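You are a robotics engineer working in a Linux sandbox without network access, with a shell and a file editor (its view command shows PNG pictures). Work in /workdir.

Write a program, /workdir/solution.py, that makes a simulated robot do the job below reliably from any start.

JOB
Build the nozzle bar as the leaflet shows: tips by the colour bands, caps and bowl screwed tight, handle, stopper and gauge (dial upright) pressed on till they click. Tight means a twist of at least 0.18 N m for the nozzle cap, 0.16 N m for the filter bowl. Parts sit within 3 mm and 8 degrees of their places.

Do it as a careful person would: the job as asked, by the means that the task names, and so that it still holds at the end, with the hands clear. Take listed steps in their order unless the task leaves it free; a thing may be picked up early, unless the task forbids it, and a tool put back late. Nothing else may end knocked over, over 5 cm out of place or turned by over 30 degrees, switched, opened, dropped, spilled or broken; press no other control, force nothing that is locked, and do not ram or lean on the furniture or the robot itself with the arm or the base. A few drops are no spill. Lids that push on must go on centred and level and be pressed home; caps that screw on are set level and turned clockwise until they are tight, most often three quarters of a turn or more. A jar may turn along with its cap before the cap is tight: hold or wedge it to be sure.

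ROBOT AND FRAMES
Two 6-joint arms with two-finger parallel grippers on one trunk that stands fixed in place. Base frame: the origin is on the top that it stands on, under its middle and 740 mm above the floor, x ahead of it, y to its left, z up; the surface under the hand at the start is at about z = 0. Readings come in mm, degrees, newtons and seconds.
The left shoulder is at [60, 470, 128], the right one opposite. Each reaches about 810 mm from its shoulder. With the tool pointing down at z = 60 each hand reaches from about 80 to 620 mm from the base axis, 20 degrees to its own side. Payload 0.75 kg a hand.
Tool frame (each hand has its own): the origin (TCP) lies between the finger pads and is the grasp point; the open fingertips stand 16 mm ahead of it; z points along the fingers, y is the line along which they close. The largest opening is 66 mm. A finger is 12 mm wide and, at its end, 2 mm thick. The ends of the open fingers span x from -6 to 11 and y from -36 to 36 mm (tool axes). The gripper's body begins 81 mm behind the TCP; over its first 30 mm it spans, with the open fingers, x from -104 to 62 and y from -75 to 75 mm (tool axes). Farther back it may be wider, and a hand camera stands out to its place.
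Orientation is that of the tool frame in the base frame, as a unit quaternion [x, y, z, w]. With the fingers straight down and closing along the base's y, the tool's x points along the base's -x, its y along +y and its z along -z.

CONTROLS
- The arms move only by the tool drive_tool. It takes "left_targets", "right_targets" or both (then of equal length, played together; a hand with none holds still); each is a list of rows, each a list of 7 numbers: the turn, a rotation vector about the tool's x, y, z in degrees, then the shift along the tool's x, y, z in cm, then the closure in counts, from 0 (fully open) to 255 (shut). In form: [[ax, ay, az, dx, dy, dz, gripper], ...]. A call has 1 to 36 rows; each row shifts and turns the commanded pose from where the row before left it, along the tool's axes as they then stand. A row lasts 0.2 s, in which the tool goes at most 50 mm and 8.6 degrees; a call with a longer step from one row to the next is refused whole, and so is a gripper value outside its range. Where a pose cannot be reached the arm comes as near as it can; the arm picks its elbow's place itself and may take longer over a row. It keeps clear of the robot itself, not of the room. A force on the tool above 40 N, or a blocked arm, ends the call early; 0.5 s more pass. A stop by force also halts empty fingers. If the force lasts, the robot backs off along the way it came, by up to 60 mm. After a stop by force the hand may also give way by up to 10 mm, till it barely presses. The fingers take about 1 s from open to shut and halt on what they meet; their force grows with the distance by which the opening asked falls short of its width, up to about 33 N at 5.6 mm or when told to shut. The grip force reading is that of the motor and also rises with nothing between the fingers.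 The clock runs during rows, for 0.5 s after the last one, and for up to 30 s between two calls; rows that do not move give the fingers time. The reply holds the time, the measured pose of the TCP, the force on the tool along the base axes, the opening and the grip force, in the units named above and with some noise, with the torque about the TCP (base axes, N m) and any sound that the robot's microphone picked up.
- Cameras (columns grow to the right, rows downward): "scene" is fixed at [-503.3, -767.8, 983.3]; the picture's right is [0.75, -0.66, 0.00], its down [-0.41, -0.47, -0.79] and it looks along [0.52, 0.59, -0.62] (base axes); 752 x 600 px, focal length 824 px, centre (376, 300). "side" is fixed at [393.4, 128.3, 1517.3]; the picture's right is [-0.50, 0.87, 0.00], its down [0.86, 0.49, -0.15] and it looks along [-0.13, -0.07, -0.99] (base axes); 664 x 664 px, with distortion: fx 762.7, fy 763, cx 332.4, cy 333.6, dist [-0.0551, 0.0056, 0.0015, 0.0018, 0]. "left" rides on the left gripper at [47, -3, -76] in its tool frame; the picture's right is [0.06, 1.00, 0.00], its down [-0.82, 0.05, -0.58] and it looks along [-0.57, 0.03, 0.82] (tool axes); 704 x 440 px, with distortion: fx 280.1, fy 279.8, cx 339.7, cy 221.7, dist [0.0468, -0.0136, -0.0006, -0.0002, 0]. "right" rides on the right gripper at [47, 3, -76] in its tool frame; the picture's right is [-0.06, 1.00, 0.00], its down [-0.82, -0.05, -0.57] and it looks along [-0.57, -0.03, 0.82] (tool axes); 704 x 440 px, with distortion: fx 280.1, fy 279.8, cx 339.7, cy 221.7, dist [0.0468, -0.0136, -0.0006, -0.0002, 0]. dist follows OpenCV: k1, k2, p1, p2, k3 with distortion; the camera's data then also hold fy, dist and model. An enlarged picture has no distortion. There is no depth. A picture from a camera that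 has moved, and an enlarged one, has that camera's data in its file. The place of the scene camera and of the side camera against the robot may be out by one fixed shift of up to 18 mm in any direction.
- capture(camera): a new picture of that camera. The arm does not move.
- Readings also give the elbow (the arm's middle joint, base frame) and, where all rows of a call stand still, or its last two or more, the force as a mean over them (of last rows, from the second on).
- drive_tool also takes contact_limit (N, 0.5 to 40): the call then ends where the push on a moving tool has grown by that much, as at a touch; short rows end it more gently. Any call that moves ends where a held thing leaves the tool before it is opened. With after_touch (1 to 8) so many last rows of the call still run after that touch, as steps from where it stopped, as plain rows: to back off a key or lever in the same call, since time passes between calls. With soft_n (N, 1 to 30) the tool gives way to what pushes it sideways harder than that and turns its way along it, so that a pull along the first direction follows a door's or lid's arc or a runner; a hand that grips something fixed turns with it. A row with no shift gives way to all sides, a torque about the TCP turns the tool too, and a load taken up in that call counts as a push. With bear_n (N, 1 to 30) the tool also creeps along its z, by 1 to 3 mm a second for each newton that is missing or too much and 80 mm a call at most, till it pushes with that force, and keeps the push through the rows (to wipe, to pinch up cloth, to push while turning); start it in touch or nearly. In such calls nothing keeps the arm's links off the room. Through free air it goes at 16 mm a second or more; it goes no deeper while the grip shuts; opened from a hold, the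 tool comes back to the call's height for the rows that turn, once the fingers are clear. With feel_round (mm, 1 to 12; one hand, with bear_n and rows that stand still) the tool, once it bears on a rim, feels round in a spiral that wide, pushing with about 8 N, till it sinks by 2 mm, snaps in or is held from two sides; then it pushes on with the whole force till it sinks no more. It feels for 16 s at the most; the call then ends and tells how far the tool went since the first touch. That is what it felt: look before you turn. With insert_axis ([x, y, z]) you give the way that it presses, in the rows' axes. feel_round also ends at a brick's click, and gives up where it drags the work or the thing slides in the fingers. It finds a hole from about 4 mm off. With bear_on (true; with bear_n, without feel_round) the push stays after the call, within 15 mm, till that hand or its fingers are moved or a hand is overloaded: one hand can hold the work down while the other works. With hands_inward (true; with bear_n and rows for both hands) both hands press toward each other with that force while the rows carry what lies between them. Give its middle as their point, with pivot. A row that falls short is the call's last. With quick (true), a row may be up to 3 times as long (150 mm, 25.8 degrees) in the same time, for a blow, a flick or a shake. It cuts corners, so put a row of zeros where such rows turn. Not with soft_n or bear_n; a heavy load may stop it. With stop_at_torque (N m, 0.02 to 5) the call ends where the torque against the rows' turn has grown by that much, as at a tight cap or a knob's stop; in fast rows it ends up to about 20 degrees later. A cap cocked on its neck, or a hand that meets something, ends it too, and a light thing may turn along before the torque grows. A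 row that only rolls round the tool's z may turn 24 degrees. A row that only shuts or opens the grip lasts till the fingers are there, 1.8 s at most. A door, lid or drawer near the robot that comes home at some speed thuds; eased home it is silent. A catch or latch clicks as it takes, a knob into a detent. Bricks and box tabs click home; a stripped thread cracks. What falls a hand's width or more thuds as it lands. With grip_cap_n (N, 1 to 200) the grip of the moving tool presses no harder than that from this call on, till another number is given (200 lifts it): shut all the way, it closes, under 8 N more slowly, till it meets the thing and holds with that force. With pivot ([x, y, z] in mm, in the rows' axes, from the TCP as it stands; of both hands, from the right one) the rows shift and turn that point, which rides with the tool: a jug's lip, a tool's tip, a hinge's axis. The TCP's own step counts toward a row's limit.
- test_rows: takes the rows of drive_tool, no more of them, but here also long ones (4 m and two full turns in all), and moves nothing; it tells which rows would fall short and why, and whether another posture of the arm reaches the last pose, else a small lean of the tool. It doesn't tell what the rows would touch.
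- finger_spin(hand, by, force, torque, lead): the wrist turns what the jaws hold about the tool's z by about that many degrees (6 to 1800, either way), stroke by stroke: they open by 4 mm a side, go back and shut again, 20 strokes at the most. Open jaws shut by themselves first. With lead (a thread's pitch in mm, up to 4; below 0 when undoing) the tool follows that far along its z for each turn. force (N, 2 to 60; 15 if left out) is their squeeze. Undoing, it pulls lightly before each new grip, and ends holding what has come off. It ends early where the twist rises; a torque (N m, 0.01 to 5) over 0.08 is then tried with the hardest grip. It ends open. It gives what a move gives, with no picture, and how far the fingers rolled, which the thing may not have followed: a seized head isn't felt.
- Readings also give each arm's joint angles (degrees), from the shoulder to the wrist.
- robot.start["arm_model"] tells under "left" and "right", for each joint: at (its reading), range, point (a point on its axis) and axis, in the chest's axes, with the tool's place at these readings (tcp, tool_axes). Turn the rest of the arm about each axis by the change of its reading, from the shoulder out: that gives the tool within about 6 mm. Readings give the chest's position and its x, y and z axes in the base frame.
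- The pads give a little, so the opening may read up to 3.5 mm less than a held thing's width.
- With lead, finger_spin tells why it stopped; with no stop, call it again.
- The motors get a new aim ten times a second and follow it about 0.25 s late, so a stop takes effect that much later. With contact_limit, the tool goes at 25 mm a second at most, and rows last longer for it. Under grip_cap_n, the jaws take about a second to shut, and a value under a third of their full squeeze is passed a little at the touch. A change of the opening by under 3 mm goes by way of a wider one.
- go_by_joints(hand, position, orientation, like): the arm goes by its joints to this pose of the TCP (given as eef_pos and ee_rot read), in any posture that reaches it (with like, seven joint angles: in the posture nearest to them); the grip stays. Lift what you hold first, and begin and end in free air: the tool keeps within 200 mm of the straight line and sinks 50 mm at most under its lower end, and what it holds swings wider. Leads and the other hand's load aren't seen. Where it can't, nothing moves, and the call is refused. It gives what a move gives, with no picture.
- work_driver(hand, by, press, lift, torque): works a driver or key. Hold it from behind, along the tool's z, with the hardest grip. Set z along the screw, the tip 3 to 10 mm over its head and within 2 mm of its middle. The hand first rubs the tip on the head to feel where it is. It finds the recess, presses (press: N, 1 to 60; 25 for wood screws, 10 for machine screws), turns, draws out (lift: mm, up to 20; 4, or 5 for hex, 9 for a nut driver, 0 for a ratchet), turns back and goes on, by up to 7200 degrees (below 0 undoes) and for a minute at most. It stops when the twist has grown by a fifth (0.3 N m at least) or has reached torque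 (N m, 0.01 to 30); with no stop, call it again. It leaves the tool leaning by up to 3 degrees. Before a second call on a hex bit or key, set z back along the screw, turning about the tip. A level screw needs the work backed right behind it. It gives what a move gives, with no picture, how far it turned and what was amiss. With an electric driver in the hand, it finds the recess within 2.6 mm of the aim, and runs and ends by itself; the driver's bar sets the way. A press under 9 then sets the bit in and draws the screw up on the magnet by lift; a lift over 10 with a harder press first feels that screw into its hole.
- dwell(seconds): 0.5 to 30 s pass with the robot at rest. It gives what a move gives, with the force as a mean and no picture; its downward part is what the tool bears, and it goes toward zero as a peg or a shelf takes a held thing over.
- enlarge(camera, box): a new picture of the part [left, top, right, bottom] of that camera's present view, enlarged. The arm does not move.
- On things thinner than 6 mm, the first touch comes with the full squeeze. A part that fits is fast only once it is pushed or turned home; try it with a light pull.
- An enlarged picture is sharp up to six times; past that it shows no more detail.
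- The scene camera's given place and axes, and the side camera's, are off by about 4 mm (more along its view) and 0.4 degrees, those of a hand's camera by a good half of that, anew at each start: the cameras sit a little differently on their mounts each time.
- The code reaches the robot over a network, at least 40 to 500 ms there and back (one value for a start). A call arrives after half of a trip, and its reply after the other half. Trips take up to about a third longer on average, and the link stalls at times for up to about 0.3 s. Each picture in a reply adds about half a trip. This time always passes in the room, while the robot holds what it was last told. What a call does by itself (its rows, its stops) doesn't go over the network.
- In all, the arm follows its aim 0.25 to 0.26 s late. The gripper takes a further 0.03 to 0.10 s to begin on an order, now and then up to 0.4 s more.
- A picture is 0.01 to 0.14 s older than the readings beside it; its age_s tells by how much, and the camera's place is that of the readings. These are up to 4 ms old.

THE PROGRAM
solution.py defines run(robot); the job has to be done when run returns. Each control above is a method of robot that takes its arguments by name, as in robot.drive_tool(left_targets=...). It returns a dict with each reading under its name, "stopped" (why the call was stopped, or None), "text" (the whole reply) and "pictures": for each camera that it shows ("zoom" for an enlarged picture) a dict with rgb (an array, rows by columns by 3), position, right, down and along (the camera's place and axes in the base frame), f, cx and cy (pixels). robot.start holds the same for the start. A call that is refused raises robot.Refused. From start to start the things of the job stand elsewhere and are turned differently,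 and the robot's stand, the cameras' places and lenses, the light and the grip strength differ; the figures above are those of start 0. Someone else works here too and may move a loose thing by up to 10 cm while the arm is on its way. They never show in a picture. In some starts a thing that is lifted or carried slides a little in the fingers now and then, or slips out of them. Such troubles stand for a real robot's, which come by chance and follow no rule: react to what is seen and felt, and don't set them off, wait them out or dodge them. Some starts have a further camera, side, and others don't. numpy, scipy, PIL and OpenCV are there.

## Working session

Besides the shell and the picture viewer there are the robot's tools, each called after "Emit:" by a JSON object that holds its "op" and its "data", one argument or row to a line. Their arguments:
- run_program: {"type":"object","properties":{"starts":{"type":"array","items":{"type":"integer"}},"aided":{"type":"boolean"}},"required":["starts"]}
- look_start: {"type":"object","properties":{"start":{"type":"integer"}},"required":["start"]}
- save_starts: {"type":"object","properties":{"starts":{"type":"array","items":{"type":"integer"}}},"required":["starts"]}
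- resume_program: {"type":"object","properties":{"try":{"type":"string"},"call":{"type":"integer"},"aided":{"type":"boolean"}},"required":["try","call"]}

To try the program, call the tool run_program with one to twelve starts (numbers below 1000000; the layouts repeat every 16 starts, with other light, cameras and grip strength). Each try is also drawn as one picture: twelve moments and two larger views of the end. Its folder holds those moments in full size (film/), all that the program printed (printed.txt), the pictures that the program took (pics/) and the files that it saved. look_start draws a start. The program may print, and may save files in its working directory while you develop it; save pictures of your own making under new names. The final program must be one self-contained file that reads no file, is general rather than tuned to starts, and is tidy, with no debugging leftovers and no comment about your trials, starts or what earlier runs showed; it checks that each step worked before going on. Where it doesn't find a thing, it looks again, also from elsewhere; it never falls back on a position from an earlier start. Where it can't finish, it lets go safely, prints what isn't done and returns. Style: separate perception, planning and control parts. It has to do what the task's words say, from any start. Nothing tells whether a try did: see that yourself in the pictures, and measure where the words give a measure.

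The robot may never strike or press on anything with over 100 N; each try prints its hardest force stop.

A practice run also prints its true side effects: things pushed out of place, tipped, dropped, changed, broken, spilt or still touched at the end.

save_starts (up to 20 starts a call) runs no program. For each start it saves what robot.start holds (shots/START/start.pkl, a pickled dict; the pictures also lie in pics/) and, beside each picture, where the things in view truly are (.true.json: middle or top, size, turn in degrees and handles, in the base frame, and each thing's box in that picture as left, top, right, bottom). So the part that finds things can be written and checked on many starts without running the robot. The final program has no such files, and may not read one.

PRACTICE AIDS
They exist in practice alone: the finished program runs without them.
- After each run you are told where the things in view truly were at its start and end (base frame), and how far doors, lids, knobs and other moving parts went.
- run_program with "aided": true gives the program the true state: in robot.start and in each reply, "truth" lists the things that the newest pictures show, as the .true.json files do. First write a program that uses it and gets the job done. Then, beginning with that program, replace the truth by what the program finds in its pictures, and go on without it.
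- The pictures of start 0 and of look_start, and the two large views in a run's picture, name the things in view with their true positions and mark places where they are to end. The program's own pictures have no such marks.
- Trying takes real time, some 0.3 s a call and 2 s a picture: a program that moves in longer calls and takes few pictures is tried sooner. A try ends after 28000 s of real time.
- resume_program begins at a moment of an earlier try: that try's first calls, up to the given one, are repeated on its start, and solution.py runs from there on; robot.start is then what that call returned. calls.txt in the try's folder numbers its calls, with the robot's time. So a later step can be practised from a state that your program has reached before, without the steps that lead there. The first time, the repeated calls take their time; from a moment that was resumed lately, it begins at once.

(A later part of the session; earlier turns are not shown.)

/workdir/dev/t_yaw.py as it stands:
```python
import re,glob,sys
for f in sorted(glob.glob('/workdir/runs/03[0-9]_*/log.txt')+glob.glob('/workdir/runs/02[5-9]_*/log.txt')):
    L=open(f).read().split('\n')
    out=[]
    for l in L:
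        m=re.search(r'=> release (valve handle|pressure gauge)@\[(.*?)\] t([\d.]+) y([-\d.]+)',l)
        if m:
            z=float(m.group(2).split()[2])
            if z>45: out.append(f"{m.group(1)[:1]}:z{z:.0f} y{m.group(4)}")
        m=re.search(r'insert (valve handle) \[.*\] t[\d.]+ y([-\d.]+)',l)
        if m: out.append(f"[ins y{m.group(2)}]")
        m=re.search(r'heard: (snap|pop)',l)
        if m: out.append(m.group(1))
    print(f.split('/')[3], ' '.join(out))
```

```bash
cd /workdir; ls runs/038_start162/film; python3 dev/t_yaw.py >/dev/null; for f in runs/038_*/log.txt; do echo $f $(grep -E "heard: (snap|pop)|=> release (valve|stopper|pressure)|press_home" $f | sed -E 's/.*heard: //; s/.*=> release (.).*@\[ *[-0-9.]+ +[-0-9.]+ +([0-9.]+) *\].*/\1:\2/; s/.*press_home.*/PH/'); done
```

```text
00_0s.png
01_49s.png
02_119s.png
03_217s.png
04_342s.png
05_532s.png
06_829s.png
07_1052s.png
08_1329s.png
09_1727s.png
10_2126s.png
11_2580s.png
runs/038_start160/log.txt [818 1268] => release valve handle@[129.7 40.4 -0.9] t0.2 y179.9 snap v:64.3 snap s:53.5 snap p:54.7
runs/038_start161/log.txt [927 1425] => release valve handle@[209.5 -59.3 -0.8] t0.1 y-179.7 snap v:63.3 snap s:53.5 snap p:54.8
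runs/038_start162/log.txt v:2.1 snap v:64.2 snap s:53.2 p:47.7 snap p:54.6
runs/038_start165/log.txt [809 1153] => release valve handle@[131.1 60.3 -1.6] t0.5 y180.0 snap v:63.7 snap s:53.4 snap p:55.
runs/038_start166/log.txt v:0.1 snap v:63.7 s:55.4 PH snap s:54.2 snap p:54.3
runs/038_start167/log.txt v:0.8 snap v:64. snap pop s:53.1 PH snap s:53.5 snap p:54.9
runs/038_start168/log.txt [725 1306] => release valve handle@[130.3 -78.8 -1. ] t0.2 y-134.9 snap v:64.1 snap s:53.8 snap p:55.1
runs/038_start169/log.txt v:0.1 snap v:64.4 s:54.9 PH snap s:53.6 snap p:54.3
runs/038_start171/log.txt [850 1362] => release valve handle@[170.6 59.2 -0.6] t0.2 y-134.7 snap v:64. snap s:53.3 snap p:54.6
runs/038_start173/log.txt [820 1289] => release valve handle@[ 109.1 -119.5 -0.5] t0.3 y179.9 snap v:63.5 snap s:53.4 snap p:54.7
runs/038_start174/log.txt v:65.4 PH snap v:63.5 snap s:53.7 snap p:54.8
runs/038_start175/log.txt v:2.3 snap v:63.6 snap s:52.8 snap p:54.3
```

```bash
cd /workdir; cat src/65_planner.py
```

```text
# ======================================================================================
# Planning: grasps, places and routes
# ======================================================================================

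PITCHES = np.array([0, 2, 4, 6, 9, 13, 18, 24, 31, 38, 45, 52]) * DEG
TURNS = np.arange(24) * 15 * DEG
DETOUR_COST, CLUTTER_COST = 7.0, 25.0
RUN_UP = 6.0
CARRY_HEIGHTS = (75, 105, 135, 180, 240)

# Styles of gripping: the tool's offset in its own axes, its bank about its x in degrees, and a cost.
PLAIN, DEEP = [((0, 0, 0), 0, 0)], [((0, 0, 4.5), 0, 0)]
CRAMPED = [((x, 0, -3), bank, 2 + abs(bank) / 5) for x in (-4, 4) for bank in (0, -8, 8, -16, 16)]

# Balls (x, y, z, radius) that cover the gripper's body, its camera and the wrist.
BODY_BALLS = np.array([*[(x, y, -97, 19) for x in (-18, 18) for y in (-60, -30, 0, 30, 60)],
                       *[(x, y, -98, 19) for x in (-88, -62, -40, 46) for y in (-14, 14)],
                       (55, 0, -92, 24), (-78, 0, -118, 28), (48, 0, -120, 26),
                       (0, 0, -135, 44), (0, 0, -170, 42), (0, 0, -200, 44)], float)


@functools.lru_cache(maxsize=64)
def empty_hand(opening):
    """Balls in the tool's axes that cover the hand."""
    sections = np.array([(z, *xs, *ys) for z, xs, ys in FINGER_BULK])[::-1]
    levels = [[np.interp(z, sections[:, 0], column) for column in sections.T] for z in np.linspace(8, -64, 8)]
    points = [(x, side * (opening / 2 + y), z) for z, x0, x1, *ys in [(PAD_END, *PAD_XS, 0, 2), *levels]
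              for x in np.linspace(x0, x1, 4) for y in ys for side in (-1, 1)]
    return np.vstack([np.c_[points, np.zeros(len(points))], BODY_BALLS])


def loaded_hand(opening, load):
    """The same with a part in the fingers; its pose is in the tool's axes."""
    return np.vstack([empty_hand(opening), np.pad(carry(load.pose, load.kind.corners), ((0, 0), (0, 1)))])


class Obstacles:
    def __init__(self, scene, clutter=np.zeros((0, 3))):
        self.solids, self.scene, self.clutter = scene, [(solid, inverse(T)) for solid, T in scene], clutter
        self.middles = np.array([carry(T, solid.middle) for solid, T in scene])
        self.reaches = np.array([solid.reach for solid, _ in scene])

    def gap(self, points, radii, enough=30.0):
        """The least gap between balls and these solids or the table."""
        least = min(enough, (points[:, 2] - radii).min())
        near = cdist(self.middles, points) - self.reaches[:, None] - radii < least
        for number in np.flatnonzero(near.any(1)):
            solid, T = self.scene[number]
            least = min(least, (solid.distance(carry(T, points[near[number]])) - radii[near[number]]).min())
        return least

    def hand_gap(self, tool, balls, enough=30.0):
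        return self.gap(carry(tool, balls[:, :3]), balls[:, 3], enough)

    def dips_into_clutter(self, tool):
        middles, radii = carry(tool, BODY_BALLS[:, :3]), BODY_BALLS[:, 3]
        low = middles[:, 2] - radii < Clutter.HEIGHT
        return low.any() and (cdist(middles[low, :2], self.clutter[:, :2]) < radii[low, None] + 20).any()

    def arm_gap(self, arm, angles, balls):
        joints, _, tool = arm.linkage.frames(angles + arm.offsets)
        forearm = carry(arm.base, np.linspace(joints[2], joints[3], 7)[:-1])
        return min(self.hand_gap(arm.base @ tool, balls), self.gap(forearm, np.full(6, 40.0)))


def outward(arm, point):
    return unit((point - carry(arm.base, arm.linkage.shoulder)) * (1, 1, 0))


def near_robot(arms, point):
    """By how much a point on the table lies within the ring round the trunk or a pedestal in which the
    controller may hold a hand back."""
    return max(0, *(ring - np.linalg.norm((point - carry(arm.base, middle))[:2])
                    for arm in arms for middle, ring in ((arm.linkage.shoulder, 190), ((0, 0, 0), 150))))


def within_reach(arm, tool):
    """The pose, leaned about its origin as little as brings it within the arm's reach; or None."""
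    hinge = np.cross(outward(arm, tool[:3, 3]), EZ)
    for lean in sorted(np.arange(-40, 41, 2) * DEG, key=abs):
        leaned = frame(tool[:3, 3], rot(hinge * lean) @ tool[:3, :3])
        if within_range(arm.angles_for(leaned), np.array([0, 0, 3, 0, 0, 0]) * DEG):
            return leaned
    return None


def joint_cost(arm, tool):
    """How awkward a pose is for an arm's joints; infinite if they can't take it with room to spare."""
    angles = arm.angles_for(tool)
    if not within_range(angles, np.array([5, 3, 0, 15, 4, 10]) * DEG) or arm.linkage.meets_robot(angles):
        return np.inf
    stretch = max(0, 53 * DEG - angles[2]) / (17 * DEG)
    return stretch ** 2 + 0.5 * abs(angles[3]) + 0.25 * abs(angles[5] - arm.angles[5])


def crowding(obstacles, tool, balls, ways_out):
    """How cramped a hand is at a pose and on its ways out; infinite if it doesn't fit."""
    if obstacles.hand_gap(tool, balls, 0) < -0.5:
        return np.inf
    gap = min(obstacles.hand_gap(pose, balls, 10) for pose in ways_out)
    return (10 - gap) ** 2 / 14 + CLUTTER_COST * obstacles.dips_into_clutter(tool) if gap > 0 else np.inf


def hand_axes(closing, along):
    return np.c_[np.cross(closing, along), closing, along]


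def lean(hold):
    """The angle between the fingers and the way in which the held part goes on."""
    return angle_between(hold[:3, 2], -EZ)


def between_fingers(hold, kind):
    """A part's pose in the tool's axes once the fingers have centred and squared it."""
    axis = hold[:3, 2]
    by_ends = abs(axis[1]) > 0.7
    pinch = kind.middle if by_ends else kind.pinch * EZ
    R = swing(axis, axis * ((0, 1, 0) if by_ends else (1, 0, 1))) @ hold[:3, :3]
    return frame(carry(hold, pinch) * (1, 0, 1) - R @ pinch, R)


def pinching(part, pinch, R, width, offset):
    """The tool's pose, turned as R and offset in its own axes, with a point of a part between the pads. It is drawn
    back as far as the part's flange and the table ask; also tells how deep the point then lies in the pads."""
    tool = frame(pinch + R @ np.subtract(offset, part.kind.pad), R)
    ends, axis = grid(PAD_XS, (-width / 2 - 4, width / 2 + 4), [PAD_END]), part.pose[:3, 2]
    if width == part.kind.width:
        tool[:3, 3] += axis * max(part.kind.deepest - ((carry(tool, ends) - part.pose[:3, 3]) @ axis).min(), 0)
    tool[2, 3] -= min(carry(tool, ends)[:, 2].min(), 0)
    return tool, PAD_END - (pinch - tool[:3, 3]) @ R[:, 2]


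def way_cost(arms, start, end):
    """A rough cost of taking a part from one point to another: high if no one arm reaches both."""
    spans = [[np.linalg.norm((point - arm.linkage.shoulder)[:2]) for point in (start, end)] for arm in arms]
    return min(DETOUR_COST, *(max(first - 550, 0) / 25 + max(last - 550, 0) / 20 for first, last in spans)
               ) + np.linalg.norm(end - start) / 500


@dataclass
class Grasp:
    """A way to grip a part: its pose in the tool's axes, its width, and the opening to come with."""
    arm: "Arm"
    hold: np.ndarray
    width: float
    opening: float
    cost: float
    score: float = 0.0  # the best with which the held part's outline has been matched

    def tool(self, pose):
        return pose @ inverse(self.hold)


@dataclass
class Placing:
    """A pose to bring a held part to: in its socket, or else on the table."""
    pose: np.ndarray
    in_socket: bool
    cost: float


@dataclass
class Shove:
    """A way to move a part along the table: pushed by a fingertip, or pinched at its edge and dragged."""
    arm: "Arm"
    start: np.ndarray  # the tool's pose
    opening: float
    pinches: bool
    cost: float
    stroke: np.ndarray = None


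def pushes(arm, corners, way):
    """Poses from which the lower one of the fingers pushes the part with these corners along a way."""
    middle = corners.mean(0)
    contact = (middle + (((corners - middle) @ way).min() - RUN_UP) * way) * (1, 1, 0) + 3 * EZ
    postures = [*itertools.product([0], (0, 15, 35), (-10, 0, 10)), *itertools.product([FULL_OPENING], (50, 55, 60), [0])]
    for (opening, pitch, bank), up in itertools.product(postures, (-1, 1)):
        R = rot(way * bank * DEG) @ rot(np.cross(way, EZ) * pitch * DEG) @ hand_axes(up * way, -EZ)
        yield Shove(arm, frame(contact - R @ (3, -up * opening / 2, PAD_END), R), opening, False, pitch * DEG)


def drags(arm, corners, way):
    """Poses in which the pads catch the edge of the part with these corners that faces along a way."""
    for pitch, side, offset in itertools.product(PITCHES[5:], (-1, 1), np.arange(4, 30, 3)):
        R = hand_axes(side * np.cross(EZ, way), -way * np.sin(pitch) - EZ * np.cos(pitch))
        start = frame((corners.mean(0) + offset * way) * (1, 1, 0) - R @ (2, 0, PAD_END), R)
        start[2, 3] += 1.5 - carry(start, grid(PAD_XS, [0], [PAD_END]))[:, 2].min()
        x, y, z = carry(inverse(start), corners).T
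        bite = np.min([x - PAD_XS[0], PAD_XS[1] - x, PAD_END - z], 0).max()
        if bite > 2.5 and np.abs(y).max() < FULL_OPENING / 2 - 2:
            yield Shove(arm, start, min(round(2 * np.abs(y).max()) + 12, FULL_OPENING), True, offset / 2 - bite)


def closing_lines(arm, part):
    """The directions along which the fingers can close on a part, with its width, a cost, and the
    point between the fingers."""
    kind, R = part.kind, part.pose[:3, :3]
    if kind is HANDLE:
        lines = [(R @ rot(EZ * turn * DEG) @ (way * EX), kind.width, abs(turn) / 15)
                 for turn in (0, -12, 12) for way in (-1, 1)] + [(way * R[:, 1], HANDLE_SPAN, 2) for way in (-1, 1)]
    else:
        level = abs(R[2, 2]) > np.cos(12 * DEG)
        first = unit(np.cross(R[:, 2], outward(arm, part.middle) if level else EZ))
        lines = [(rot(R[:, 2] * turn) @ first, kind.width, 0) for turn in TURNS]
    lines = [(*line, carry(part.pose, kind.pinch * EZ)) for line in lines]
    if kind in TIPS.values():
        lines += [(line[0], FLANGE_WIDTH, 3, carry(part.pose, FLANGE_HEIGHT * EZ)) for line in lines]
    lines += [(way * R[:, 2], kind.height, 3, part.middle) for way in (-1, 1)]
    awkward = outward(arm, part.middle) * near_robot([arm], part.middle) / 15
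    return [(line, width, cost + 4 * abs(line[2]) + abs(line @ awkward), pinch)
            for line, width, cost, pinch in lines if abs(line[2]) < 0.55]


class Planner:
    def __init__(self, world, arms):
        self.world, self.arms = world, arms
        self.failures = []  # arms and poses of the tool at which a grip or a look went wrong
        self.barred = []  # arms and poses of the tool that the controller doesn't allow

    def obstacles(self, without=None):
        return Obstacles(self.world.solids(without), self.world.clutter.points)

    # ----- gripping

    def mistrust(self, arm, tool):
        def count(entries, distance):
            return sum(other is arm and np.linalg.norm(change(pose, tool) * (1, 1, 1, 50, 50, 50)) < distance
                       for other, pose in entries)

        return np.inf if count(self.barred, 10) else 6 * count(self.failures, 30)

    def grasps(self, part, obstacles, pitches=PITCHES, styles=PLAIN):
        """For each arm and each lean of the fingers, the best ways to grip a part; cheapest first."""
        kind, found = part.kind, {}
        for arm, (offset, bank, awkward) in itertools.product(self.arms, styles):
            lines = [line for line in closing_lines(arm, part) if not self.world.under_bar(line[3])]
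            for (closing, width, cost, pinch), pitch in itertools.product(lines, np.unique(np.r_[-pitches, pitches])):
                along = rot(closing * pitch) @ unit(closing * closing[2] - EZ)
                tool, bite = pinching(part, pinch, hand_axes(closing, along) @ rot(EX * bank * DEG), width, offset)
                hold = inverse(tool) @ part.pose
                if bite < 0.8 or kind in TIPS.values() and (lean(hold) > 100 * DEG) != (width == FLANGE_WIDTH):
                    continue
                key = (arm.hand, width, round(np.arctan2(hold[0, 2], -hold[2, 2]) / DEG),
                       round(heading(hold[1, :3]) / DEG) if kind.turns else 0)
                cost += awkward + lean(hold) / (12 * DEG) + abs(pitch) / (30 * DEG) + max(3 - bite, 0)
                cost += 5 * max(hold[0, 2], 0)  # leaning toward the camera, a part hides its own foot
                cost += joint_cost(arm, tool) + self.mistrust(arm, tool)
                for spare, extra in ((15, 0), (8, 1.5)):
                    if cost + extra < (found[key].cost if key in found else np.inf):
                        opening = min(width + spare, FULL_OPENING)
                        first = lifted(tool, 8) if stands(part) else backed(tool, -8 / along[2])
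                        total = cost + extra + crowding(obstacles, tool, empty_hand(opening),
                                                        (first, backed(tool, 22), backed(tool, 50)))
                        if total < (found[key].cost if key in found else np.inf):
                            found[key] = Grasp(arm, hold, width, opening, total)
        return sorted(found.values(), key=lambda grasp: grasp.cost)

    def way_out(self, grasp, part):
        """Where to take a part first that has just been gripped: straight up, unless it lies under something."""
        tool, obstacles = grasp.arm.tool, self.obstacles(part)
        balls = loaded_hand(grasp.opening, Part(part.kind, grasp.hold))
        is_free = stands(part) or obstacles.hand_gap(lifted(tool, 14), balls) > 2
        return lifted(tool, 40) if is_free else backed(tool, 55)

    def shove(self, part):
        """The best way to move a part that can't be gripped to where it has more room, or None."""
        obstacles, corners, options = self.obstacles(part), carry(part.pose, part.kind.corners), []
        lengths = np.r_[0:30:2, 30:100:6]
        for arm, way in itertools.product(self.arms, [rot(EZ * turn) @ EX for turn in TURNS]):
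            gaps = np.array([obstacles.gap(corners + length * way, np.zeros(len(corners)), 0) for length in lengths])
            middles = part.middle * (1, 1, 0) + np.outer(lengths, way)
            room = np.minimum(np.min([distance_to(obstacles.solids, middles + z * EZ) for z in (8, 35)], 0), 45)
            for shove in itertools.chain(pushes(arm, corners, way), drags(arm, corners, way)):
                start, balls = shove.start, empty_hand(shove.opening)
                cost = shove.cost + joint_cost(arm, start) + self.mistrust(arm, start)
                cost += CLUTTER_COST * obstacles.dips_into_clutter(start)
                if (cost == np.inf or obstacles.hand_gap(backed(start, 40), balls, 4) < 3
                        or obstacles.hand_gap(start, empty_hand(10) if shove.pinches else balls, 1) < 0):
                    continue
                for length, gap, gain in zip(lengths, gaps, room - room[0]):
                    stroke = (length + RUN_UP * (not shove.pinches)) * way
                    if gap < gaps[0] - 3 or obstacles.hand_gap(frame(stroke) @ start, balls, 1) < 0:
                        break
                    if gain > 5:
                        options.append(replace(shove, stroke=stroke, cost=cost - gain / 2 + length / 50))
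        return min(options, key=lambda option: option.cost, default=None)

    # ----- placing

    def best_turn(self, grasp, kind, pose, turns, rise, obstacles):
        """Of these turns about a part's axis, given with a cost, the best one to bring it to a pose."""
        balls, best = empty_hand(min(grasp.width + 8, FULL_OPENING)), (np.inf, None)
        for turn, extra in turns:
            turned = pose @ frame(R=rot(EZ * turn))
            tool = grasp.tool(turned)
            cost = extra + (np.pi - tilt(tool)) / (30 * DEG)
            if cost < best[0]:
                cost += max(joint_cost(grasp.arm, tool), joint_cost(grasp.arm, lifted(tool, rise)))
                cost += self.mistrust(grasp.arm, lifted(tool, rise + 14)) / 2
            if cost < best[0]:
                cost += crowding(obstacles, lifted(tool, 2), balls,
                                 (lifted(tool, 10), lifted(tool, rise + 15), backed(tool, 35)))
            if cost < best[0]:
                best = (cost, turned)
        return best

    def free_turns(self, grasp, pose):
        """All turns about a part's axis, counted from one at which the fingers close level and across the arm."""
        across = np.cross(pose[:3, 2], outward(grasp.arm, pose[:3, 3]) if abs(pose[2, 2]) > 0.9 else EZ)
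        return heading(across @ pose[:3, :3]) - heading(grasp.hold[1, :3]) + TURNS

    def seating(self, grasp, step, obstacles, turn_known=True):
        """The best way to bring a held part to its socket; a wrong way round costs another grip."""
        kind = step.kind
        pose = self.world.bar @ frame((0, step.y, step.rest))
        if lean(grasp.hold) > 75 * DEG:
            return None
        keyed = kind.turns and turn_known
        turns = [(2 * np.pi * k / kind.turns, 0) for k in range(kind.turns if keyed else 0)]
        turns += [(turn, 5 if keyed else 0.7 * abs(np.sin(turn + heading(grasp.hold[1, :3]) - np.pi / 2)))
                  for turn in self.free_turns(grasp, pose)]
        cost, pose = self.best_turn(grasp, kind, pose, turns, step.entry + 4 - step.rest, obstacles)
        cost += max(lean(grasp.hold) / (10 * DEG) - 2, 0) ** 2
        return Placing(pose, True, cost) if cost < np.inf else None

    def direct(self, part, grasps, step, obstacles, seatings):
        """Of some grasps, the cheapest that takes a part straight to its socket, and the cost in all."""
        best = (np.inf, None)
        for grasp in grasps:
            if grasp.cost < best[0]:
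                key = (grasp.arm.hand, grasp.width, *np.round(grasp.hold[:3, 2 - 2 * bool(part.kind.turns):3], 2).ravel())
                if key not in seatings:
                    seatings[key] = self.seating(grasp, step, obstacles, part.turn_known)
                if seatings[key] and grasp.cost + seatings[key].cost < best[0]:
                    best = (grasp.cost + seatings[key].cost, grasp)
        return best

    def roomy_spots(self, kind, obstacles):
        """Free spots on the table: some that both arms reach, and one that is handy for each."""
        points = grid(np.arange(110, 470, 20), np.arange(-300, 301, 20), [0])
        room = distance_to(obstacles.solids, points + 10 * EZ) - kind.reach
        spans = np.array([np.linalg.norm((points - carry(arm.base, arm.linkage.shoulder))[:, :2], axis=1)
                          for arm in self.arms])
        cramped = np.where(room > 14, np.maximum(60 - room, 0) / 12, np.inf)
        cramped += np.maximum(170 - np.linalg.norm(points, axis=1), 0) / 20
        spots = []
        for span, count in ((spans.max(0), 4), *((span, 1) for span in spans)):
            cost = cramped + ((span - 380) / 110) ** 2
            for _ in range(count):
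                spots.append(points[cost.argmin()])
                cost[np.linalg.norm(points - spots[-1], axis=1) < 45] = np.inf
        return spots

    def has_room(self, grasp, kind, pose):
        """Whether a held part and the opened hand keep clear of all else at a pose on the table."""
        obstacles = self.obstacles()
        return (distance_to(obstacles.solids, carry(pose, kind.corners)).min() > 5
                and obstacles.hand_gap(lifted(grasp.tool(pose), 5), empty_hand(min(grasp.width + 8, FULL_OPENING))) > 0)

    def stopovers(self, step, obstacles):
        """Poses on the table for a part, with what the rest of its way costs: standing ones, then leaning
        ones, from which it can go to its socket; then any that leave more room."""
        kind, seatings = step.kind, {}
        spots = self.roomy_spots(kind, obstacles)

        def poses(tilt_deg):
            turns = TURNS[::2] if tilt_deg % 180 else TURNS[:12:3] if kind is HANDLE else [0]
            return [frame(spot) @ kind.resting(tilt_deg, turn) for spot in spots for turn in turns]

        for tilt_deg, pitches in ((0, PITCHES[[0, 2, 4, 6]]), (kind.tilts[1], PITCHES[6:])):
            costs = [(self.direct(part, self.grasps(part, obstacles, pitches), step, obstacles, seatings)[0], part.pose)
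                     for part in (Part(kind, pose) for pose in poses(tilt_deg))]
            yield sorted((entry for entry in costs if entry[0] < np.inf), key=lambda entry: entry[0])
        yield [(5 * DETOUR_COST + tilt_deg / 5, pose) for tilt_deg in sorted(kind.tilts) for pose in poses(tilt_deg)]

    def setting_down(self, grasp, kind, stopovers, obstacles):
        """The best of these stopovers to bring a held part to."""
        best = None
        for onward, pose in stopovers:
            if best and onward + DETOUR_COST >= best.cost:
                break
            turns = (0, np.pi) if kind is HANDLE else self.free_turns(grasp, pose)
            cost, pose = self.best_turn(grasp, kind, pose, [(turn, 0) for turn in turns], 15, obstacles)
            if cost + onward + DETOUR_COST < (best.cost if best else np.inf):
                best = Placing(pose, False, cost + onward + DETOUR_COST)
        return best

    def choose_grasp(self, part, step):
        """The grasp with which a part's way to its socket begins, or None."""
        obstacles = self.obstacles(part)
        grasps = self.grasps(part, obstacles)
        if not grasps or grasps[0].cost > 12:
            grasps += self.grasps(part, obstacles, styles=CRAMPED)
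        cost, best = self.direct(part, grasps, step, obstacles, {})
        if cost > DETOUR_COST + 3:
            for stopovers in self.stopovers(step, obstacles) if grasps else ():
                for grasp in grasps:
                    if stopovers and grasp.cost + DETOUR_COST + stopovers[0][0] < cost:
                        placing = self.setting_down(grasp, part.kind, stopovers, obstacles)
                        if placing and grasp.cost + placing.cost < cost:
                            cost, best = grasp.cost + placing.cost, grasp
                if cost < 3 * DETOUR_COST:
                    break
        return best

    def choose_placing(self, grasp, step, turn_known, socket=True):
        """Where to take a part that is in the hand, or None."""
        obstacles = self.obstacles()
        best = self.seating(grasp, step, obstacles, turn_known) if socket else None
        if not best or best.cost > DETOUR_COST + 3:
            for stopovers in self.stopovers(step, obstacles):
                options = [best, self.setting_down(grasp, step.kind, stopovers, obstacles)]
                best = min(filter(None, options), key=lambda placing: placing.cost, default=None)
                if best and best.cost < 3 * DETOUR_COST:
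                    break
        return best

    def stroke(self, arm, part, opening):
        """The least and the most roll of the longest stroke with which a hand can turn a part."""
        obstacles, balls, ends = self.obstacles(part), empty_hand(opening), []
        for way in (-1, 1):
            turn = 0
            while (abs(arm.roll + turn + way * 10 * DEG) < 160 * DEG
                   and obstacles.hand_gap(arm.tool @ frame(R=rot(EZ * (turn + way * 10 * DEG))), balls) > 3):
                turn += way * 10 * DEG
            ends.append(arm.roll + turn)
        length = min(ends[1] - ends[0], 150 * DEG)
        least = np.clip(arm.roll - length / 2, ends[0], ends[1] - length)
        return least, least + length

    # ----- looking and travelling

    def vantage(self, point, distance, arms=None, away_from=None):
        """An arm and a pose from which its camera sees a point, by choice from another side; from low
        down if the point lies under the bar."""
        obstacles, balls, best = self.obstacles(), empty_hand(FULL_OPENING), (np.inf, None, None)
        scene, low = self.world.solids(loose=False), self.world.under_bar(point)
        for arm, turn, farther in itertools.product(arms or self.arms, TURNS[::2], (0, 45)):
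            ways = [rot(EZ * side * DEG) @ self.world.bar[:3, 0] for side in (-30, 0, 30, 150, 180, 210)]
            for way, slant in itertools.product(*((ways, (40, 52)) if low else ([outward(arm, point)], (0, 15, 30, 45)))):
                R = rot(np.cross(way, EZ) * slant * DEG) @ rot(EZ * turn) @ np.diag([-1, 1, -1])
                tool = frame(point - R @ (20 - 0.25 * (distance + farther), 0, distance + farther), R)
                sight = point - carry(tool, arm.mount[:3, 3])
                cost = farther / 10 + joint_cost(arm, tool) + self.mistrust(arm, tool)
                cost += 12 * abs(sight[2] / (sight @ self.world.bar[:3, 0])) if low else slant / 15
                cost += 0 if away_from is None else 6 * unit(sight) @ away_from
                if cost < best[0] and obstacles.hand_gap(tool, balls) > 24:
                    hidden = np.linalg.norm(sight) - cast(scene, point - sight, unit(sight)[None])[0][0]
                    best = min(best, (cost + 12 * (hidden > 30), arm, tool), key=lambda option: option[0])
        return best[1:]

    def route(self, arm, goal, load=None):
        """A path to a pose: up, over and down, no higher than it needs to be; or None."""
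        obstacles, opening = self.obstacles(), round(arm.opening)
        balls = loaded_hand(opening, load) if load else empty_hand(opening)
        ends = (arm.tool, goal)
        bottoms = [(carry(T, balls[:, :3])[:, 2] - balls[:, 3]).min() for T in ends]
        wanted = min(obstacles.hand_gap(T, balls, 14) for T in ends) - 3
        best = (-np.inf, None)
        for height, tucked in itertools.product(CARRY_HEIGHTS, (False, True)):
            up, over = (within_reach(arm, lifted(T, max(height - bottom, 0))) for T, bottom in zip(ends, bottoms))
            if up is None or over is None:
                continue
            corners = [arm.angles_for(up), arm.angles_for(over)]
            if tucked:
                middle = arm.pose((corners[0] + corners[1]) / 2)
                span = np.linalg.norm((middle[:3, 3] - carry(arm.base, arm.linkage.shoulder))[:2])
                middle = within_reach(arm, frame(outward(arm, middle[:3, 3]) * (330 - span)) @ middle)
                if middle is None:
                    continue
                corners.insert(1, arm.angles_for(middle))
            sweep = [angles for a, b in zip(corners, corners[1:])
                     for angles in np.linspace(a, b, int(np.abs(b - a).max() / (3 * DEG)) + 2)[1:]]
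            climb, descent = arm.line(up), arm.line(goal, over)
            lowest = min((carry(arm.pose(angles), balls[:, :3])[:, 2] - balls[:, 3]).min() for angles in sweep)
            short = np.linalg.norm(change(up, over) * (1, 1, 1, 60, 60, 60)) < 30
            spare = min(min(obstacles.arm_gap(arm, angles, balls) for angles in sweep) - (wanted if short else 16),
                        min(obstacles.arm_gap(arm, angles, balls) for angles in (climb + descent)[::2]) - wanted,
                        lowest - 65)
            if spare > best[0]:
                best = (spare, climb + sweep + descent)
            if spare >= 0:
                break
        return best[1] if best[0] > -10 else None
```

```bash
cd /workdir; sed -n '640,722p' runs/038_start162/log.txt | cut -c1-200; grep -n "pressure gauge try" -A45 runs/038_start162/log.txt | grep -v -E " fit |FOLLOW" | cut -c1-180 | head -80
```

```text
[333 619]  approach blue tip@[ 128.4 -227.1   11. ] t104.2 y24.6 function
[333 619]   choose_grasp G(right lean59 w13 o28 c14.7) (16.0s)
[333 619]   move right [  70.6 -255.9   51.1] t135.0 y26.4 None
[334 641] SAID drive_tool: right hand out of reach, approached as far as the arm can: row 20 (row 20: the arm would meet the robot's body; short by 4.0 mm and 0.0 degrees)
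[336 643]   fit 210_calibrated_picture score 0.00 n 0 chg [0. 0. 0. 0. 0. 0.]
[336 643]   stock 211 0.3s 12 new [] lost []
[337 643]   examine 212 blue tip@[ 129.9 -225.    11.3] t104.9 y14.0 moved [-0.2  0.   0.5] 
[337 643]   choose_grasp G(right lean60 w13 o28 c14.7) (14.6s)
[337 643]   => approach (blue tip@[ 129.9 -225.    11.3] t104.9 y14.0, G(right lean60 w13 o28 c14.7))
[337 643]  close_in blue tip@[ 129.9 -225.    11.3] t104.9 y14.0 G(right lean60 w13 o28 c14.7)
[339 662] SAID drive_tool: right hand out of reach, approached as far as the arm can: row 1 (row 1: the arm would meet the robot's body; short by 8.0 mm and 0.0 degrees)
[339 662]   BEHIND ['glide', 'close_in'] [ 13.5   6.3 -18.3] F [-1.1 -0.7  0.6] 
[340 662]   fit 213_pinpoint score 0.42 n 179 chg [ 0.1 -0.1  0.4  0.1 -0.1  0. ]
[341 664] SAID drive_tool: right hand out of reach, approached as far as the arm can: row 2 (row 2: the arm would meet the robot's body; short by 6.0 mm and 0.0 degrees)
[341 664]    BEHIND ['settle', 'close_in'] [ 15.2   7.7 -21.2] F [-1.9  0.4  2.2] 
[342 666] SAID drive_tool: right hand out of reach, approached as far as the arm can: row 2 (row 2: the arm would meet the robot's body; short by 6.0 mm and 0.0 degrees)
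[342 666]    BEHIND ['settle', 'close_in'] [ 15.1   7.8 -21.1] F [-1.  -0.2  0.1] 
[343 667] SAID drive_tool: right hand out of reach, approached as far as the arm can: row 1 (row 1: the arm would meet the robot's body; short by 3.0 mm and 0.0 degrees)
[343 667]    BEHIND ['settle', 'close_in'] [ 15.    7.8 -21.2] F [-1.1  0.6  2.1] 
[344 668] SAID drive_tool: right hand out of reach, approached as far as the arm can: row 2 (row 2: the arm would meet the robot's body; short by 6.0 mm and 0.0 degrees)
[344 668]    BEHIND ['settle', 'close_in'] [ 14.9   7.9 -21. ] F [-0.8 -0.2  1.1] 
[345 670] SAID drive_tool: right hand out of reach, approached as far as the arm can: row 2 (row 2: the arm would meet the robot's body; short by 6.0 mm and 0.0 degrees)
[345 670]    BEHIND ['settle', 'close_in'] [ 14.8   8.  -20.9] F [ 0.  -0.2  0.6] 
[346 671] SAID drive_tool: right hand out of reach, approached as far as the arm can: row 2 (row 2: the arm would meet the robot's body; short by 6.0 mm and 0.0 degrees)
[346 671]    BEHIND ['settle', 'close_in'] [ 14.8   8.1 -20.9] F [-0.2 -0.8  0.4] 
[346 671]   settle miss [ 14.7   8.  -21. ] F [-0.2 -0.8  0.4] 
[347 672] SAID drive_tool: right hand out of reach, approached as far as the arm can: row 2 (row 2: the arm would meet the robot's body; short by 5.0 mm and 0.0 degrees)
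[347 672]    BEHIND ['reach_down', 'close_in'] [ 27.3  14.5 -35. ] F [-1.  -1.3  0.5] 
[348 674] SAID drive_tool: right hand out of reach, approached as far as the arm can: row 2 (row 2: the arm would meet the robot's body; short by 5.0 mm and 0.0 degrees)
[348 674]    BEHIND ['reach_down', 'close_in'] [ 27.1  14.6 -34.9] F [-1.2  0.   0.1] 
[348 674]   reach_down False miss [ 27.1  14.5 -35. ] F [-1.2  0.   0.1] 
blue tip 4: the fingers haven't got the blue tip as they should
[348 674] recover blue tip 4
[350 677]  look_at (117.56, -232.51, 19.50) 150
[350 677]   move right [ 126.3 -247.7  169.5] t180.0 y-60.0 None
[353 684]   fit 214_calibrated_picture score 0.00 n 0 chg [0. 0. 0. 0. 0. 0.]
[353 684]   stock 215 0.6s 12 new [] lost []
[353 684] ==== ADVANCE blue tip 4 try 4
[353 684] pick blue tip@[ 128.3 -226.8   10.9] t104.1 y24.6 blue tip 4
[353 684]  approach blue tip@[ 128.3 -226.8   10.9] t104.1 y24.6 function
[353 684]   choose_grasp G(right lean52 w13 o28 c13.2) (16.8s)
[353 684]   move right [ 116.8 -231.1   82.9] t180.0 y-60.0 None
[356 706]   fit 216_calibrated_picture score 0.00 n 0 chg [0. 0. 0. 0. 0. 0.]
[356 706]   stock 217 0.4s 12 new [] lost []
[357 706]   examine 218 blue tip@[ 129.2 -226.1   11.8] t104.9 y41.7 moved [ 0.3 -0.1  1.3] 
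[357 706]   choose_grasp G(right lean53 w13 o28 c13.0) (14.8s)
[357 706]   move right [  69.8 -256.1   48.9] t128.0 y-153.2 None
[358 729] SAID drive_tool: right hand out of reach, approached as far as the arm can: row 26 (row 26: the arm would meet the robot's body; short by 10.0 mm and 0.0 degrees)
[358 729]    BEHIND ['move', 'travel'] [ -0.3  -4.4 -10.5] F [-0.2  0.5  1.1] 
[359 729]   fit 219_calibrated_picture score 0.48 n 161 chg [-0.5  1.5  2.2  0.  -0.2  0.1]
[359 729]   calibrate right base [-2.9 21.2  0.1] t0.0 y0.1 off [ 0.1  0.4 -0.6 -0.4 -1.7 -0.7] 
[359 729]   => approach (blue tip@[ 129.2 -226.1   11.8] t104.9 y41.7, G(right lean53 w13 o28 c13.0))
[359 729]  close_in blue tip@[ 129.2 -226.1   11.8] t104.9 y41.7 G(right lean53 w13 o28 c13.0)
[361 732] SAID drive_tool: right hand out of reach, approached as far as the arm can: row 1 (row 1: the arm would meet the robot's body; short by 3.0 mm and 0.0 degrees)
[361 732]   BEHIND ['glide', 'close_in'] [ 17.5   5.4 -25.7] F [0.4 0.1 0.7] 
[362 732]   fit 220_pinpoint score 0.57 n 166 chg [-0.8 -0.5 -2.   0.2  1.2  0.3]
[363 734] SAID drive_tool: right hand out of reach, approached as far as the arm can: row 1 (row 1: the arm would meet the robot's body; short by 4.0 mm and 0.0 degrees)
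[363 734]    BEHIND ['settle', 'close_in'] [ 20.9   8.2 -27.7] F [-0.1  0.2  0.1] 
[364 736] SAID drive_tool: right hand out of reach, approached as far as the arm can: row 1 (row 1: the arm would meet the robot's body; short by 4.0 mm and 0.0 degrees)
[364 736]    BEHIND ['settle', 'close_in'] [ 20.8   8.3 -27.5] F [-0.1 -0.2  1.8] 
[365 737] SAID drive_tool: right hand out of reach, approached as far as the arm can: row 2 (row 2: the arm would meet the robot's body; short by 7.0 mm and 0.0 degrees)
[365 737]    BEHIND ['settle', 'close_in'] [ 21.1   8.  -26.7] F [-0.3  1.   2.2] 
[366 738] SAID drive_tool: right hand out of reach, approached as far as the arm can: row 1 (row 1: the arm would meet the robot's body; short by 4.0 mm and 0.0 degrees)
[366 738]    BEHIND ['settle', 'close_in'] [ 20.9   8.2 -26.6] F [-0.7  0.   1. ] 
[367 739] SAID drive_tool: right hand out of reach, approached as far as the arm can: row 1 (row 1: the arm would meet the robot's body; short by 4.0 mm and 0.0 degrees)
[367 739]    BEHIND ['settle', 'close_in'] [ 20.8   8.3 -26.5] F [ 0.3 -0.1  1.4] 
[368 740] SAID drive_tool: right hand out of reach, approached as far as the arm can: row 1 (row 1: the arm would meet the robot's body; short by 3.0 mm and 0.0 degrees)
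[368 740]    BEHIND ['settle', 'close_in'] [ 20.7   8.3 -26.5] F [-1.2 -0.7  1.5] 
[368 740]   settle miss [ 20.9   8.3 -26.4] F [-1.2 -0.7  1.5] 
[369 742] SAID drive_tool: right hand out of reach, approached as far as the arm can: row 2 (row 2: the arm would meet the robot's body; short by 6.0 mm and 0.0 degrees)
[369 742]    BEHIND ['reach_down', 'close_in'] [ 35.   15.5 -38.4] F [0.3 0.5 2.6] 
[370 743] SAID drive_tool: right hand out of reach, approached as far as the arm can: row 1 (row 1: the arm would meet the robot's body; short by 3.0 mm and 0.0 degrees)
[370 743]    BEHIND ['reach_down', 'close_in'] [ 35.   15.6 -38.4] F [-0.4  0.5  0.9] 
[370 743]   reach_down False miss [ 35.1  15.5 -38.3] F [-0.4  0.5  0.9] 
blue tip 4: the fingers haven't got the blue tip as they should
[370 743] recover blue tip 4
[372 747]  look_at (117.45, -232.20, 19.50) 150
[372 747]   move right [ 108.7 -217.   169.5] t180.0 y120.0 None
[375 754]   fit 221_calibrated_picture score 0.00 n 0 chg [0. 0. 0. 0. 0. 0.]
[375 754]   stock 222 0.3s 12 new [] lost []
[375 754] ==== ADVANCE blue tip 4 try 5
[375 754] pick blue tip@[ 130.  -228.3   10.9] t104.2 y24.4 blue tip 4
[375 754]  approach blue tip@[ 130.  -228.3   10.9] t104.2 y24.4 function
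2028:[1170 2493] ==== ADVANCE pressure gauge try 1
2029-[1170 2493] pick pressure gauge@[300.6 -25.3   5.3] t0.2 y-0.0 pressure gauge
2030-[1170 2493]  approach pressure gauge@[300.6 -25.3   5.3] t0.2 y-0.0 function
2031-[1170 2493]   choose_grasp G(right lean0 w44 o59 c0.0) (1.1s)
2032-[1170 2493]   move right [301.9 -24.4  93.5] t179.9 y-149.9 None
2034-[1173 2500]   calibrate right base [-2.9 21.4  0.3] t0.1 y0.0 off [ 0.1  0.3 -0.5 -0.4 -1.8 -0.7] 
2035-[1173 2500]   stock 596 0.9s 3 new [] lost []
2036-[1174 2500]   examine 597 pressure gauge@[299.6 -25.4   6.5] t0.4 y0.1 moved [-0.1 -0.3  0. ] True
2037-[1174 2500]   choose_grasp G(right lean0 w44 o59 c0.1) (1.1s)
2038-[1174 2500]   => approach (pressure gauge@[299.6 -25.4   6.5] t0.4 y0.1, G(right lean0 w44 o59 c0.1))
2039-[1174 2500]  close_in pressure gauge@[299.6 -25.4   6.5] t0.4 y0.1 G(right lean0 w44 o59 c0.1)
2041-[1176 2507]   settle miss [ 1.2 -0.5 -3.4] F [-0.5  0.3  0.2] 
2042-[1178 2512]    settle miss [0.6 0.7 0.5] F [-1.  -0.5  0.5] 
2043-[1178 2512]   reach_down True miss [0.6 0.7 0.5] F [-1.  -0.5  0.5] 
2044-[1179 2513]   grip F [-0.2 -1.   2.2] z 42.6 open 41.4 LATCHED   
2045-[1179 2513]   => close_in pressure gauge@[299.6 -25.3   6.5] t0.4 y0.2
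2046-[1180 2516] SAID drive_tool: stopped in row 7 (right hand): the held thing left the tool; the commanded pose is now the measured one
2047-pressure gauge: the pressure gauge has slipped from the fingers
2048-[1180 2516] recover pressure gauge
2049-[1180 2516]  release
2050-[1182 2520]   => release pressure gauge@[298.8 -25.5  47.7] t0.4 y0.3
2051-[1184 2524]  look_at (298.88, -25.52, 19.50) 150
2052-[1184 2524]   move right [283.7 -34.3 169.5] t180.0 y-150.0 None
2054-[1187 2528]   calibrate right base [-2.9 21.4  0.3] t0.1 y0.0 off [ 0.1  0.3 -0.5 -0.4 -1.8 -0.7] 
2055-[1187 2528]   stock 600 1.0s 3 new ['pressure gauge@[299.2 -28.4  17.4] t42.4 y69.5'] lost []
2056:[1187 2528] ==== ADVANCE pressure gauge try 2
2057-[1187 2528] pick pressure gauge@[299.2 -28.4  17.4] t42.4 y69.5 pressure gauge
2058-[1187 2528]  approach pressure gauge@[299.2 -28.4  17.4] t42.4 y69.5 function
2059-[1187 2528]   choose_grasp G(right lean24 w44 o59 c3.0) (1.1s)
2060-[1187 2528]   move right [309.   10.4  94.3] t162.0 y-104.1 None
2062-[1190 2535]   calibrate right base [-2.9 21.5  0.3] t0.1 y0.0 off [ 0.1  0.3 -0.5 -0.4 -1.8 -0.7] 
2063-[1190 2535]   stock 602 1.1s 3 new [] lost []
2064-[1191 2535]   examine 603 pressure gauge@[299.8 -28.2  17.4] t42.6 y-1.7 moved [ 0.1 -0.2  0.1] True
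2065-[1191 2535]   choose_grasp G(right lean25 w44 o59 c2.8) 
2066-[1191 2535]   => approach (pressure gauge@[299.8 -28.2  17.4] t42.6 y-1.7, G(right lean25 w44 o59 c2.8))
2067-[1191 2535]  close_in pressure gauge@[299.8 -28.2  17.4] t42.6 y-1.7 G(right lean25 w44 o59 c2.8)
2069-[1195 2545]   settle miss [0.6 0.6 3.1] F [ 0.4  0.2 -0.3] 
2070-[1196 2548]    settle miss [ 0.2 -0.6  0.5] F [ 3.2  6.2 -0.7] 
2071-[1196 2548]   reach_down True miss [ 0.2 -0.6  0.5] F [ 3.2  6.2 -0.7] 
2072-[1197 2550]   grip F [0.9 1.5 0.3] z 47.9 open 42.0 LATCHED   
2073-[1197 2550]   => close_in pressure gauge@[299.7 -28.   18.5] t42.5 y-4.7
2076-[1199 2552]  see_load hold [14.9 -0.1 36.4] t154.9 y-108.0 
2077-[1199 2552] choose_placing P(True [ 425. -210.   56.] t0.0 y0.0 c1.5) 
2078-[1199 2552] insert pressure gauge [ 425. -210.   56.] t0.0 y0.0
2079-[1199 2552]  move right [ 424.2 -211.8  124. ] t154.9 y-109.8 pressure gauge@[14.9 -0.1 36.4] t154.9 y-108.0
2082-[1201 2557]  see_load hold [15.  -0.  36.5] t154.9 y-108.7 
2086-[1202 2557]  SIGHT foot [-4.3 -1.1 86.9] axis [ 1.1 -1. ]
2090-[1205 2563]  settle miss [-0.3 -0.2  1.4] F [ 2.5  0.3 -1. ] 
2093-[1206 2563]  see_load hold [14.9  0.  36.5] t155.0 y-108.1 
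2097-[1207 2563]  SIGHT foot [ 0.   0.3 70.1] axis [0.1 0. ]
2098-[1207 2563]  settle miss [-0.  -0.3  0.6] F [ 2.5  0.3 -1. ] 
2100-[1209 2569] SAID drive_tool: heard: snap
```

```bash
cd /workdir; cat src/60_linkage.py src/00_head.py; grep -c "would meet" runs/03[0-8]*/log.txt | grep -v ":0"; cat dev/build.py
```

```text
# ======================================================================================
# Planning: an arm's kinematics
# ======================================================================================

JOINT_RANGE = np.array([(-170, 170), (-100, 66), (21, 172), (-170, 170), (12, 122), (-170, 170)]) * DEG
UPPER_ARM, FOREARM, HAND, ELBOW_BEND = 305.85, 300.0, 199.75, 11.227 * DEG


class Linkage:
    """Six joints: waist, shoulder, elbow, forearm roll, wrist and tool roll."""

    def __init__(self, shoulder, mirrored):
        self.shoulder = np.array(shoulder, float)
        self.signs = np.array([-1, 1, 1, -1, 1, -1]) if mirrored else np.ones(6)

    def frames(self, angles):
        """A point on each joint's axis, that axis, and the tool's pose."""
        waist, shoulder, elbow, twist, wrist, roll = angles * self.signs
        plane = rot(EZ * waist)
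        bend = self.shoulder + plane @ rot(EY * (shoulder + ELBOW_BEND))[:, 2] * UPPER_ARM
        fore = plane @ rot(EY * (shoulder + elbow)) @ rot(EZ * twist)
        centre = bend + fore[:, 2] * FOREARM
        R = fore @ rot(EY * wrist) @ rot(EZ * roll)
        points = np.array([self.shoulder, self.shoulder, bend, centre, centre, centre])
        axes = np.array([EZ, plane[:, 1], plane[:, 1], fore[:, 2], fore[:, 1], R[:, 2]])
        return points, axes * self.signs[:, None], frame(centre + R[:, 2] * HAND, R)

    def pose(self, angles):
        return self.frames(angles)[2]

    def jacobian(self, angles):
        """The small change of the tool's pose, in its own axes, for each joint."""
        points, axes, T = self.frames(angles)
        return np.c_[np.cross(axes, T[:3, 3] - points) @ T[:3, :3], axes @ T[:3, :3]].T

    def friction(self, angles):
        """How far each joint trails its command; the shoulder does so the more, the farther it reaches."""
        lever = np.linalg.norm((self.frames(angles)[0][2:4].mean(0) - self.shoulder)[:2])
        return np.array([0.24, 0.13 + lever / 660, 0.4, 0.15, 0.09, 0.12]) * DEG

    def meets_robot(self, angles):
        """Whether the gripper's body comes too near the shoulder, or the forearm too near the trunk
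        on the hand's way to or from this pose."""
        joints, _, tool = self.frames(angles)
        body = carry(tool, [(0, y, -97) for y in (-30, 0, 30)])
        forearm = np.linspace(joints[2], [joints[3], joints[3] - 50 * tool[:3, 2]], 7).reshape(-1, 3)
        return (np.linalg.norm(body - self.shoulder + 14 * EZ, axis=1).min() < 143
                or TRUNK.distance(forearm).min() < 48)

    def angles(self, T):
        """The angles for a pose of the tool, elbow up; out of reach, those of the stretched arm."""
        way = T[:3, 3] - T[:3, 2] * HAND - self.shoulder
        out, span = np.hypot(*way[:2]), np.linalg.norm(way)
        cosine = (UPPER_ARM ** 2 + span ** 2 - FOREARM ** 2) / (2 * UPPER_ARM * span)
        upper = np.arctan2(out, way[2]) - np.arccos(np.clip(cosine, -1, 1))
        fore = np.arctan2(out - UPPER_ARM * np.sin(upper), way[2] - UPPER_ARM * np.cos(upper))
        M = (rot(EZ * heading(way)) @ rot(EY * fore)).T @ T[:3, :3]
        return self.signs * [heading(way), upper - ELBOW_BEND, fore - upper + ELBOW_BEND, heading(M[:, 2]),
                             np.arccos(np.clip(M[2, 2], -1, 1)), np.arctan2(M[2, 1], -M[2, 0])]


def within_range(angles, spare=0):
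    return bool(((angles >= JOINT_RANGE[:, 0] + spare) & (angles <= JOINT_RANGE[:, 1] - spare)).all())
"""Builds the nozzle bar with two arms, guided by fixed cameras and hand cameras.

Parts of this file: geometry, models of the things, perception, planning, control, the job.
Lengths are in mm, angles in radians unless a name says otherwise; poses are 4 x 4 matrices.
"""
import contextlib
import copy
import functools
import itertools
import re
from dataclasses import dataclass, replace

import cv2
import numpy as np
from scipy.optimize import linear_sum_assignment
from scipy.spatial import ConvexHull
from scipy.spatial.distance import cdist
from scipy.spatial.transform import Rotation

runs/032_start91/log.txt:1
runs/032_start94/log.txt:5
runs/034_start119/log.txt:11
runs/034_start125/log.txt:5
runs/034_start127/log.txt:1
runs/035_start205/log.txt:3
runs/035_start206/log.txt:3
runs/035_start214/log.txt:15
runs/036_start131/log.txt:2
runs/036_start142/log.txt:1
runs/036_start147/log.txt:1
runs/038_start162/log.txt:68
runs/038_start174/log.txt:8
import glob,sys
def source():
    return ''.join(open(f).read() for f in sorted(glob.glob('/workdir/src/*.py')))
SHIM='''import sys
sys.path.insert(0, "/workdir/dev")
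import built, spy


def run(robot):
    spy.run(built, robot)
'''
if __name__=='__main__':
    s=source()
    for extra in sys.argv[1:]: s+='\n\n'+open(extra).read()
    compile(s,'solution.py','exec')
    if sys.argv[1:]: open('/workdir/dev/built.py','w').write(s); s=SHIM
    open('/workdir/solution.py','w').write(s)
```

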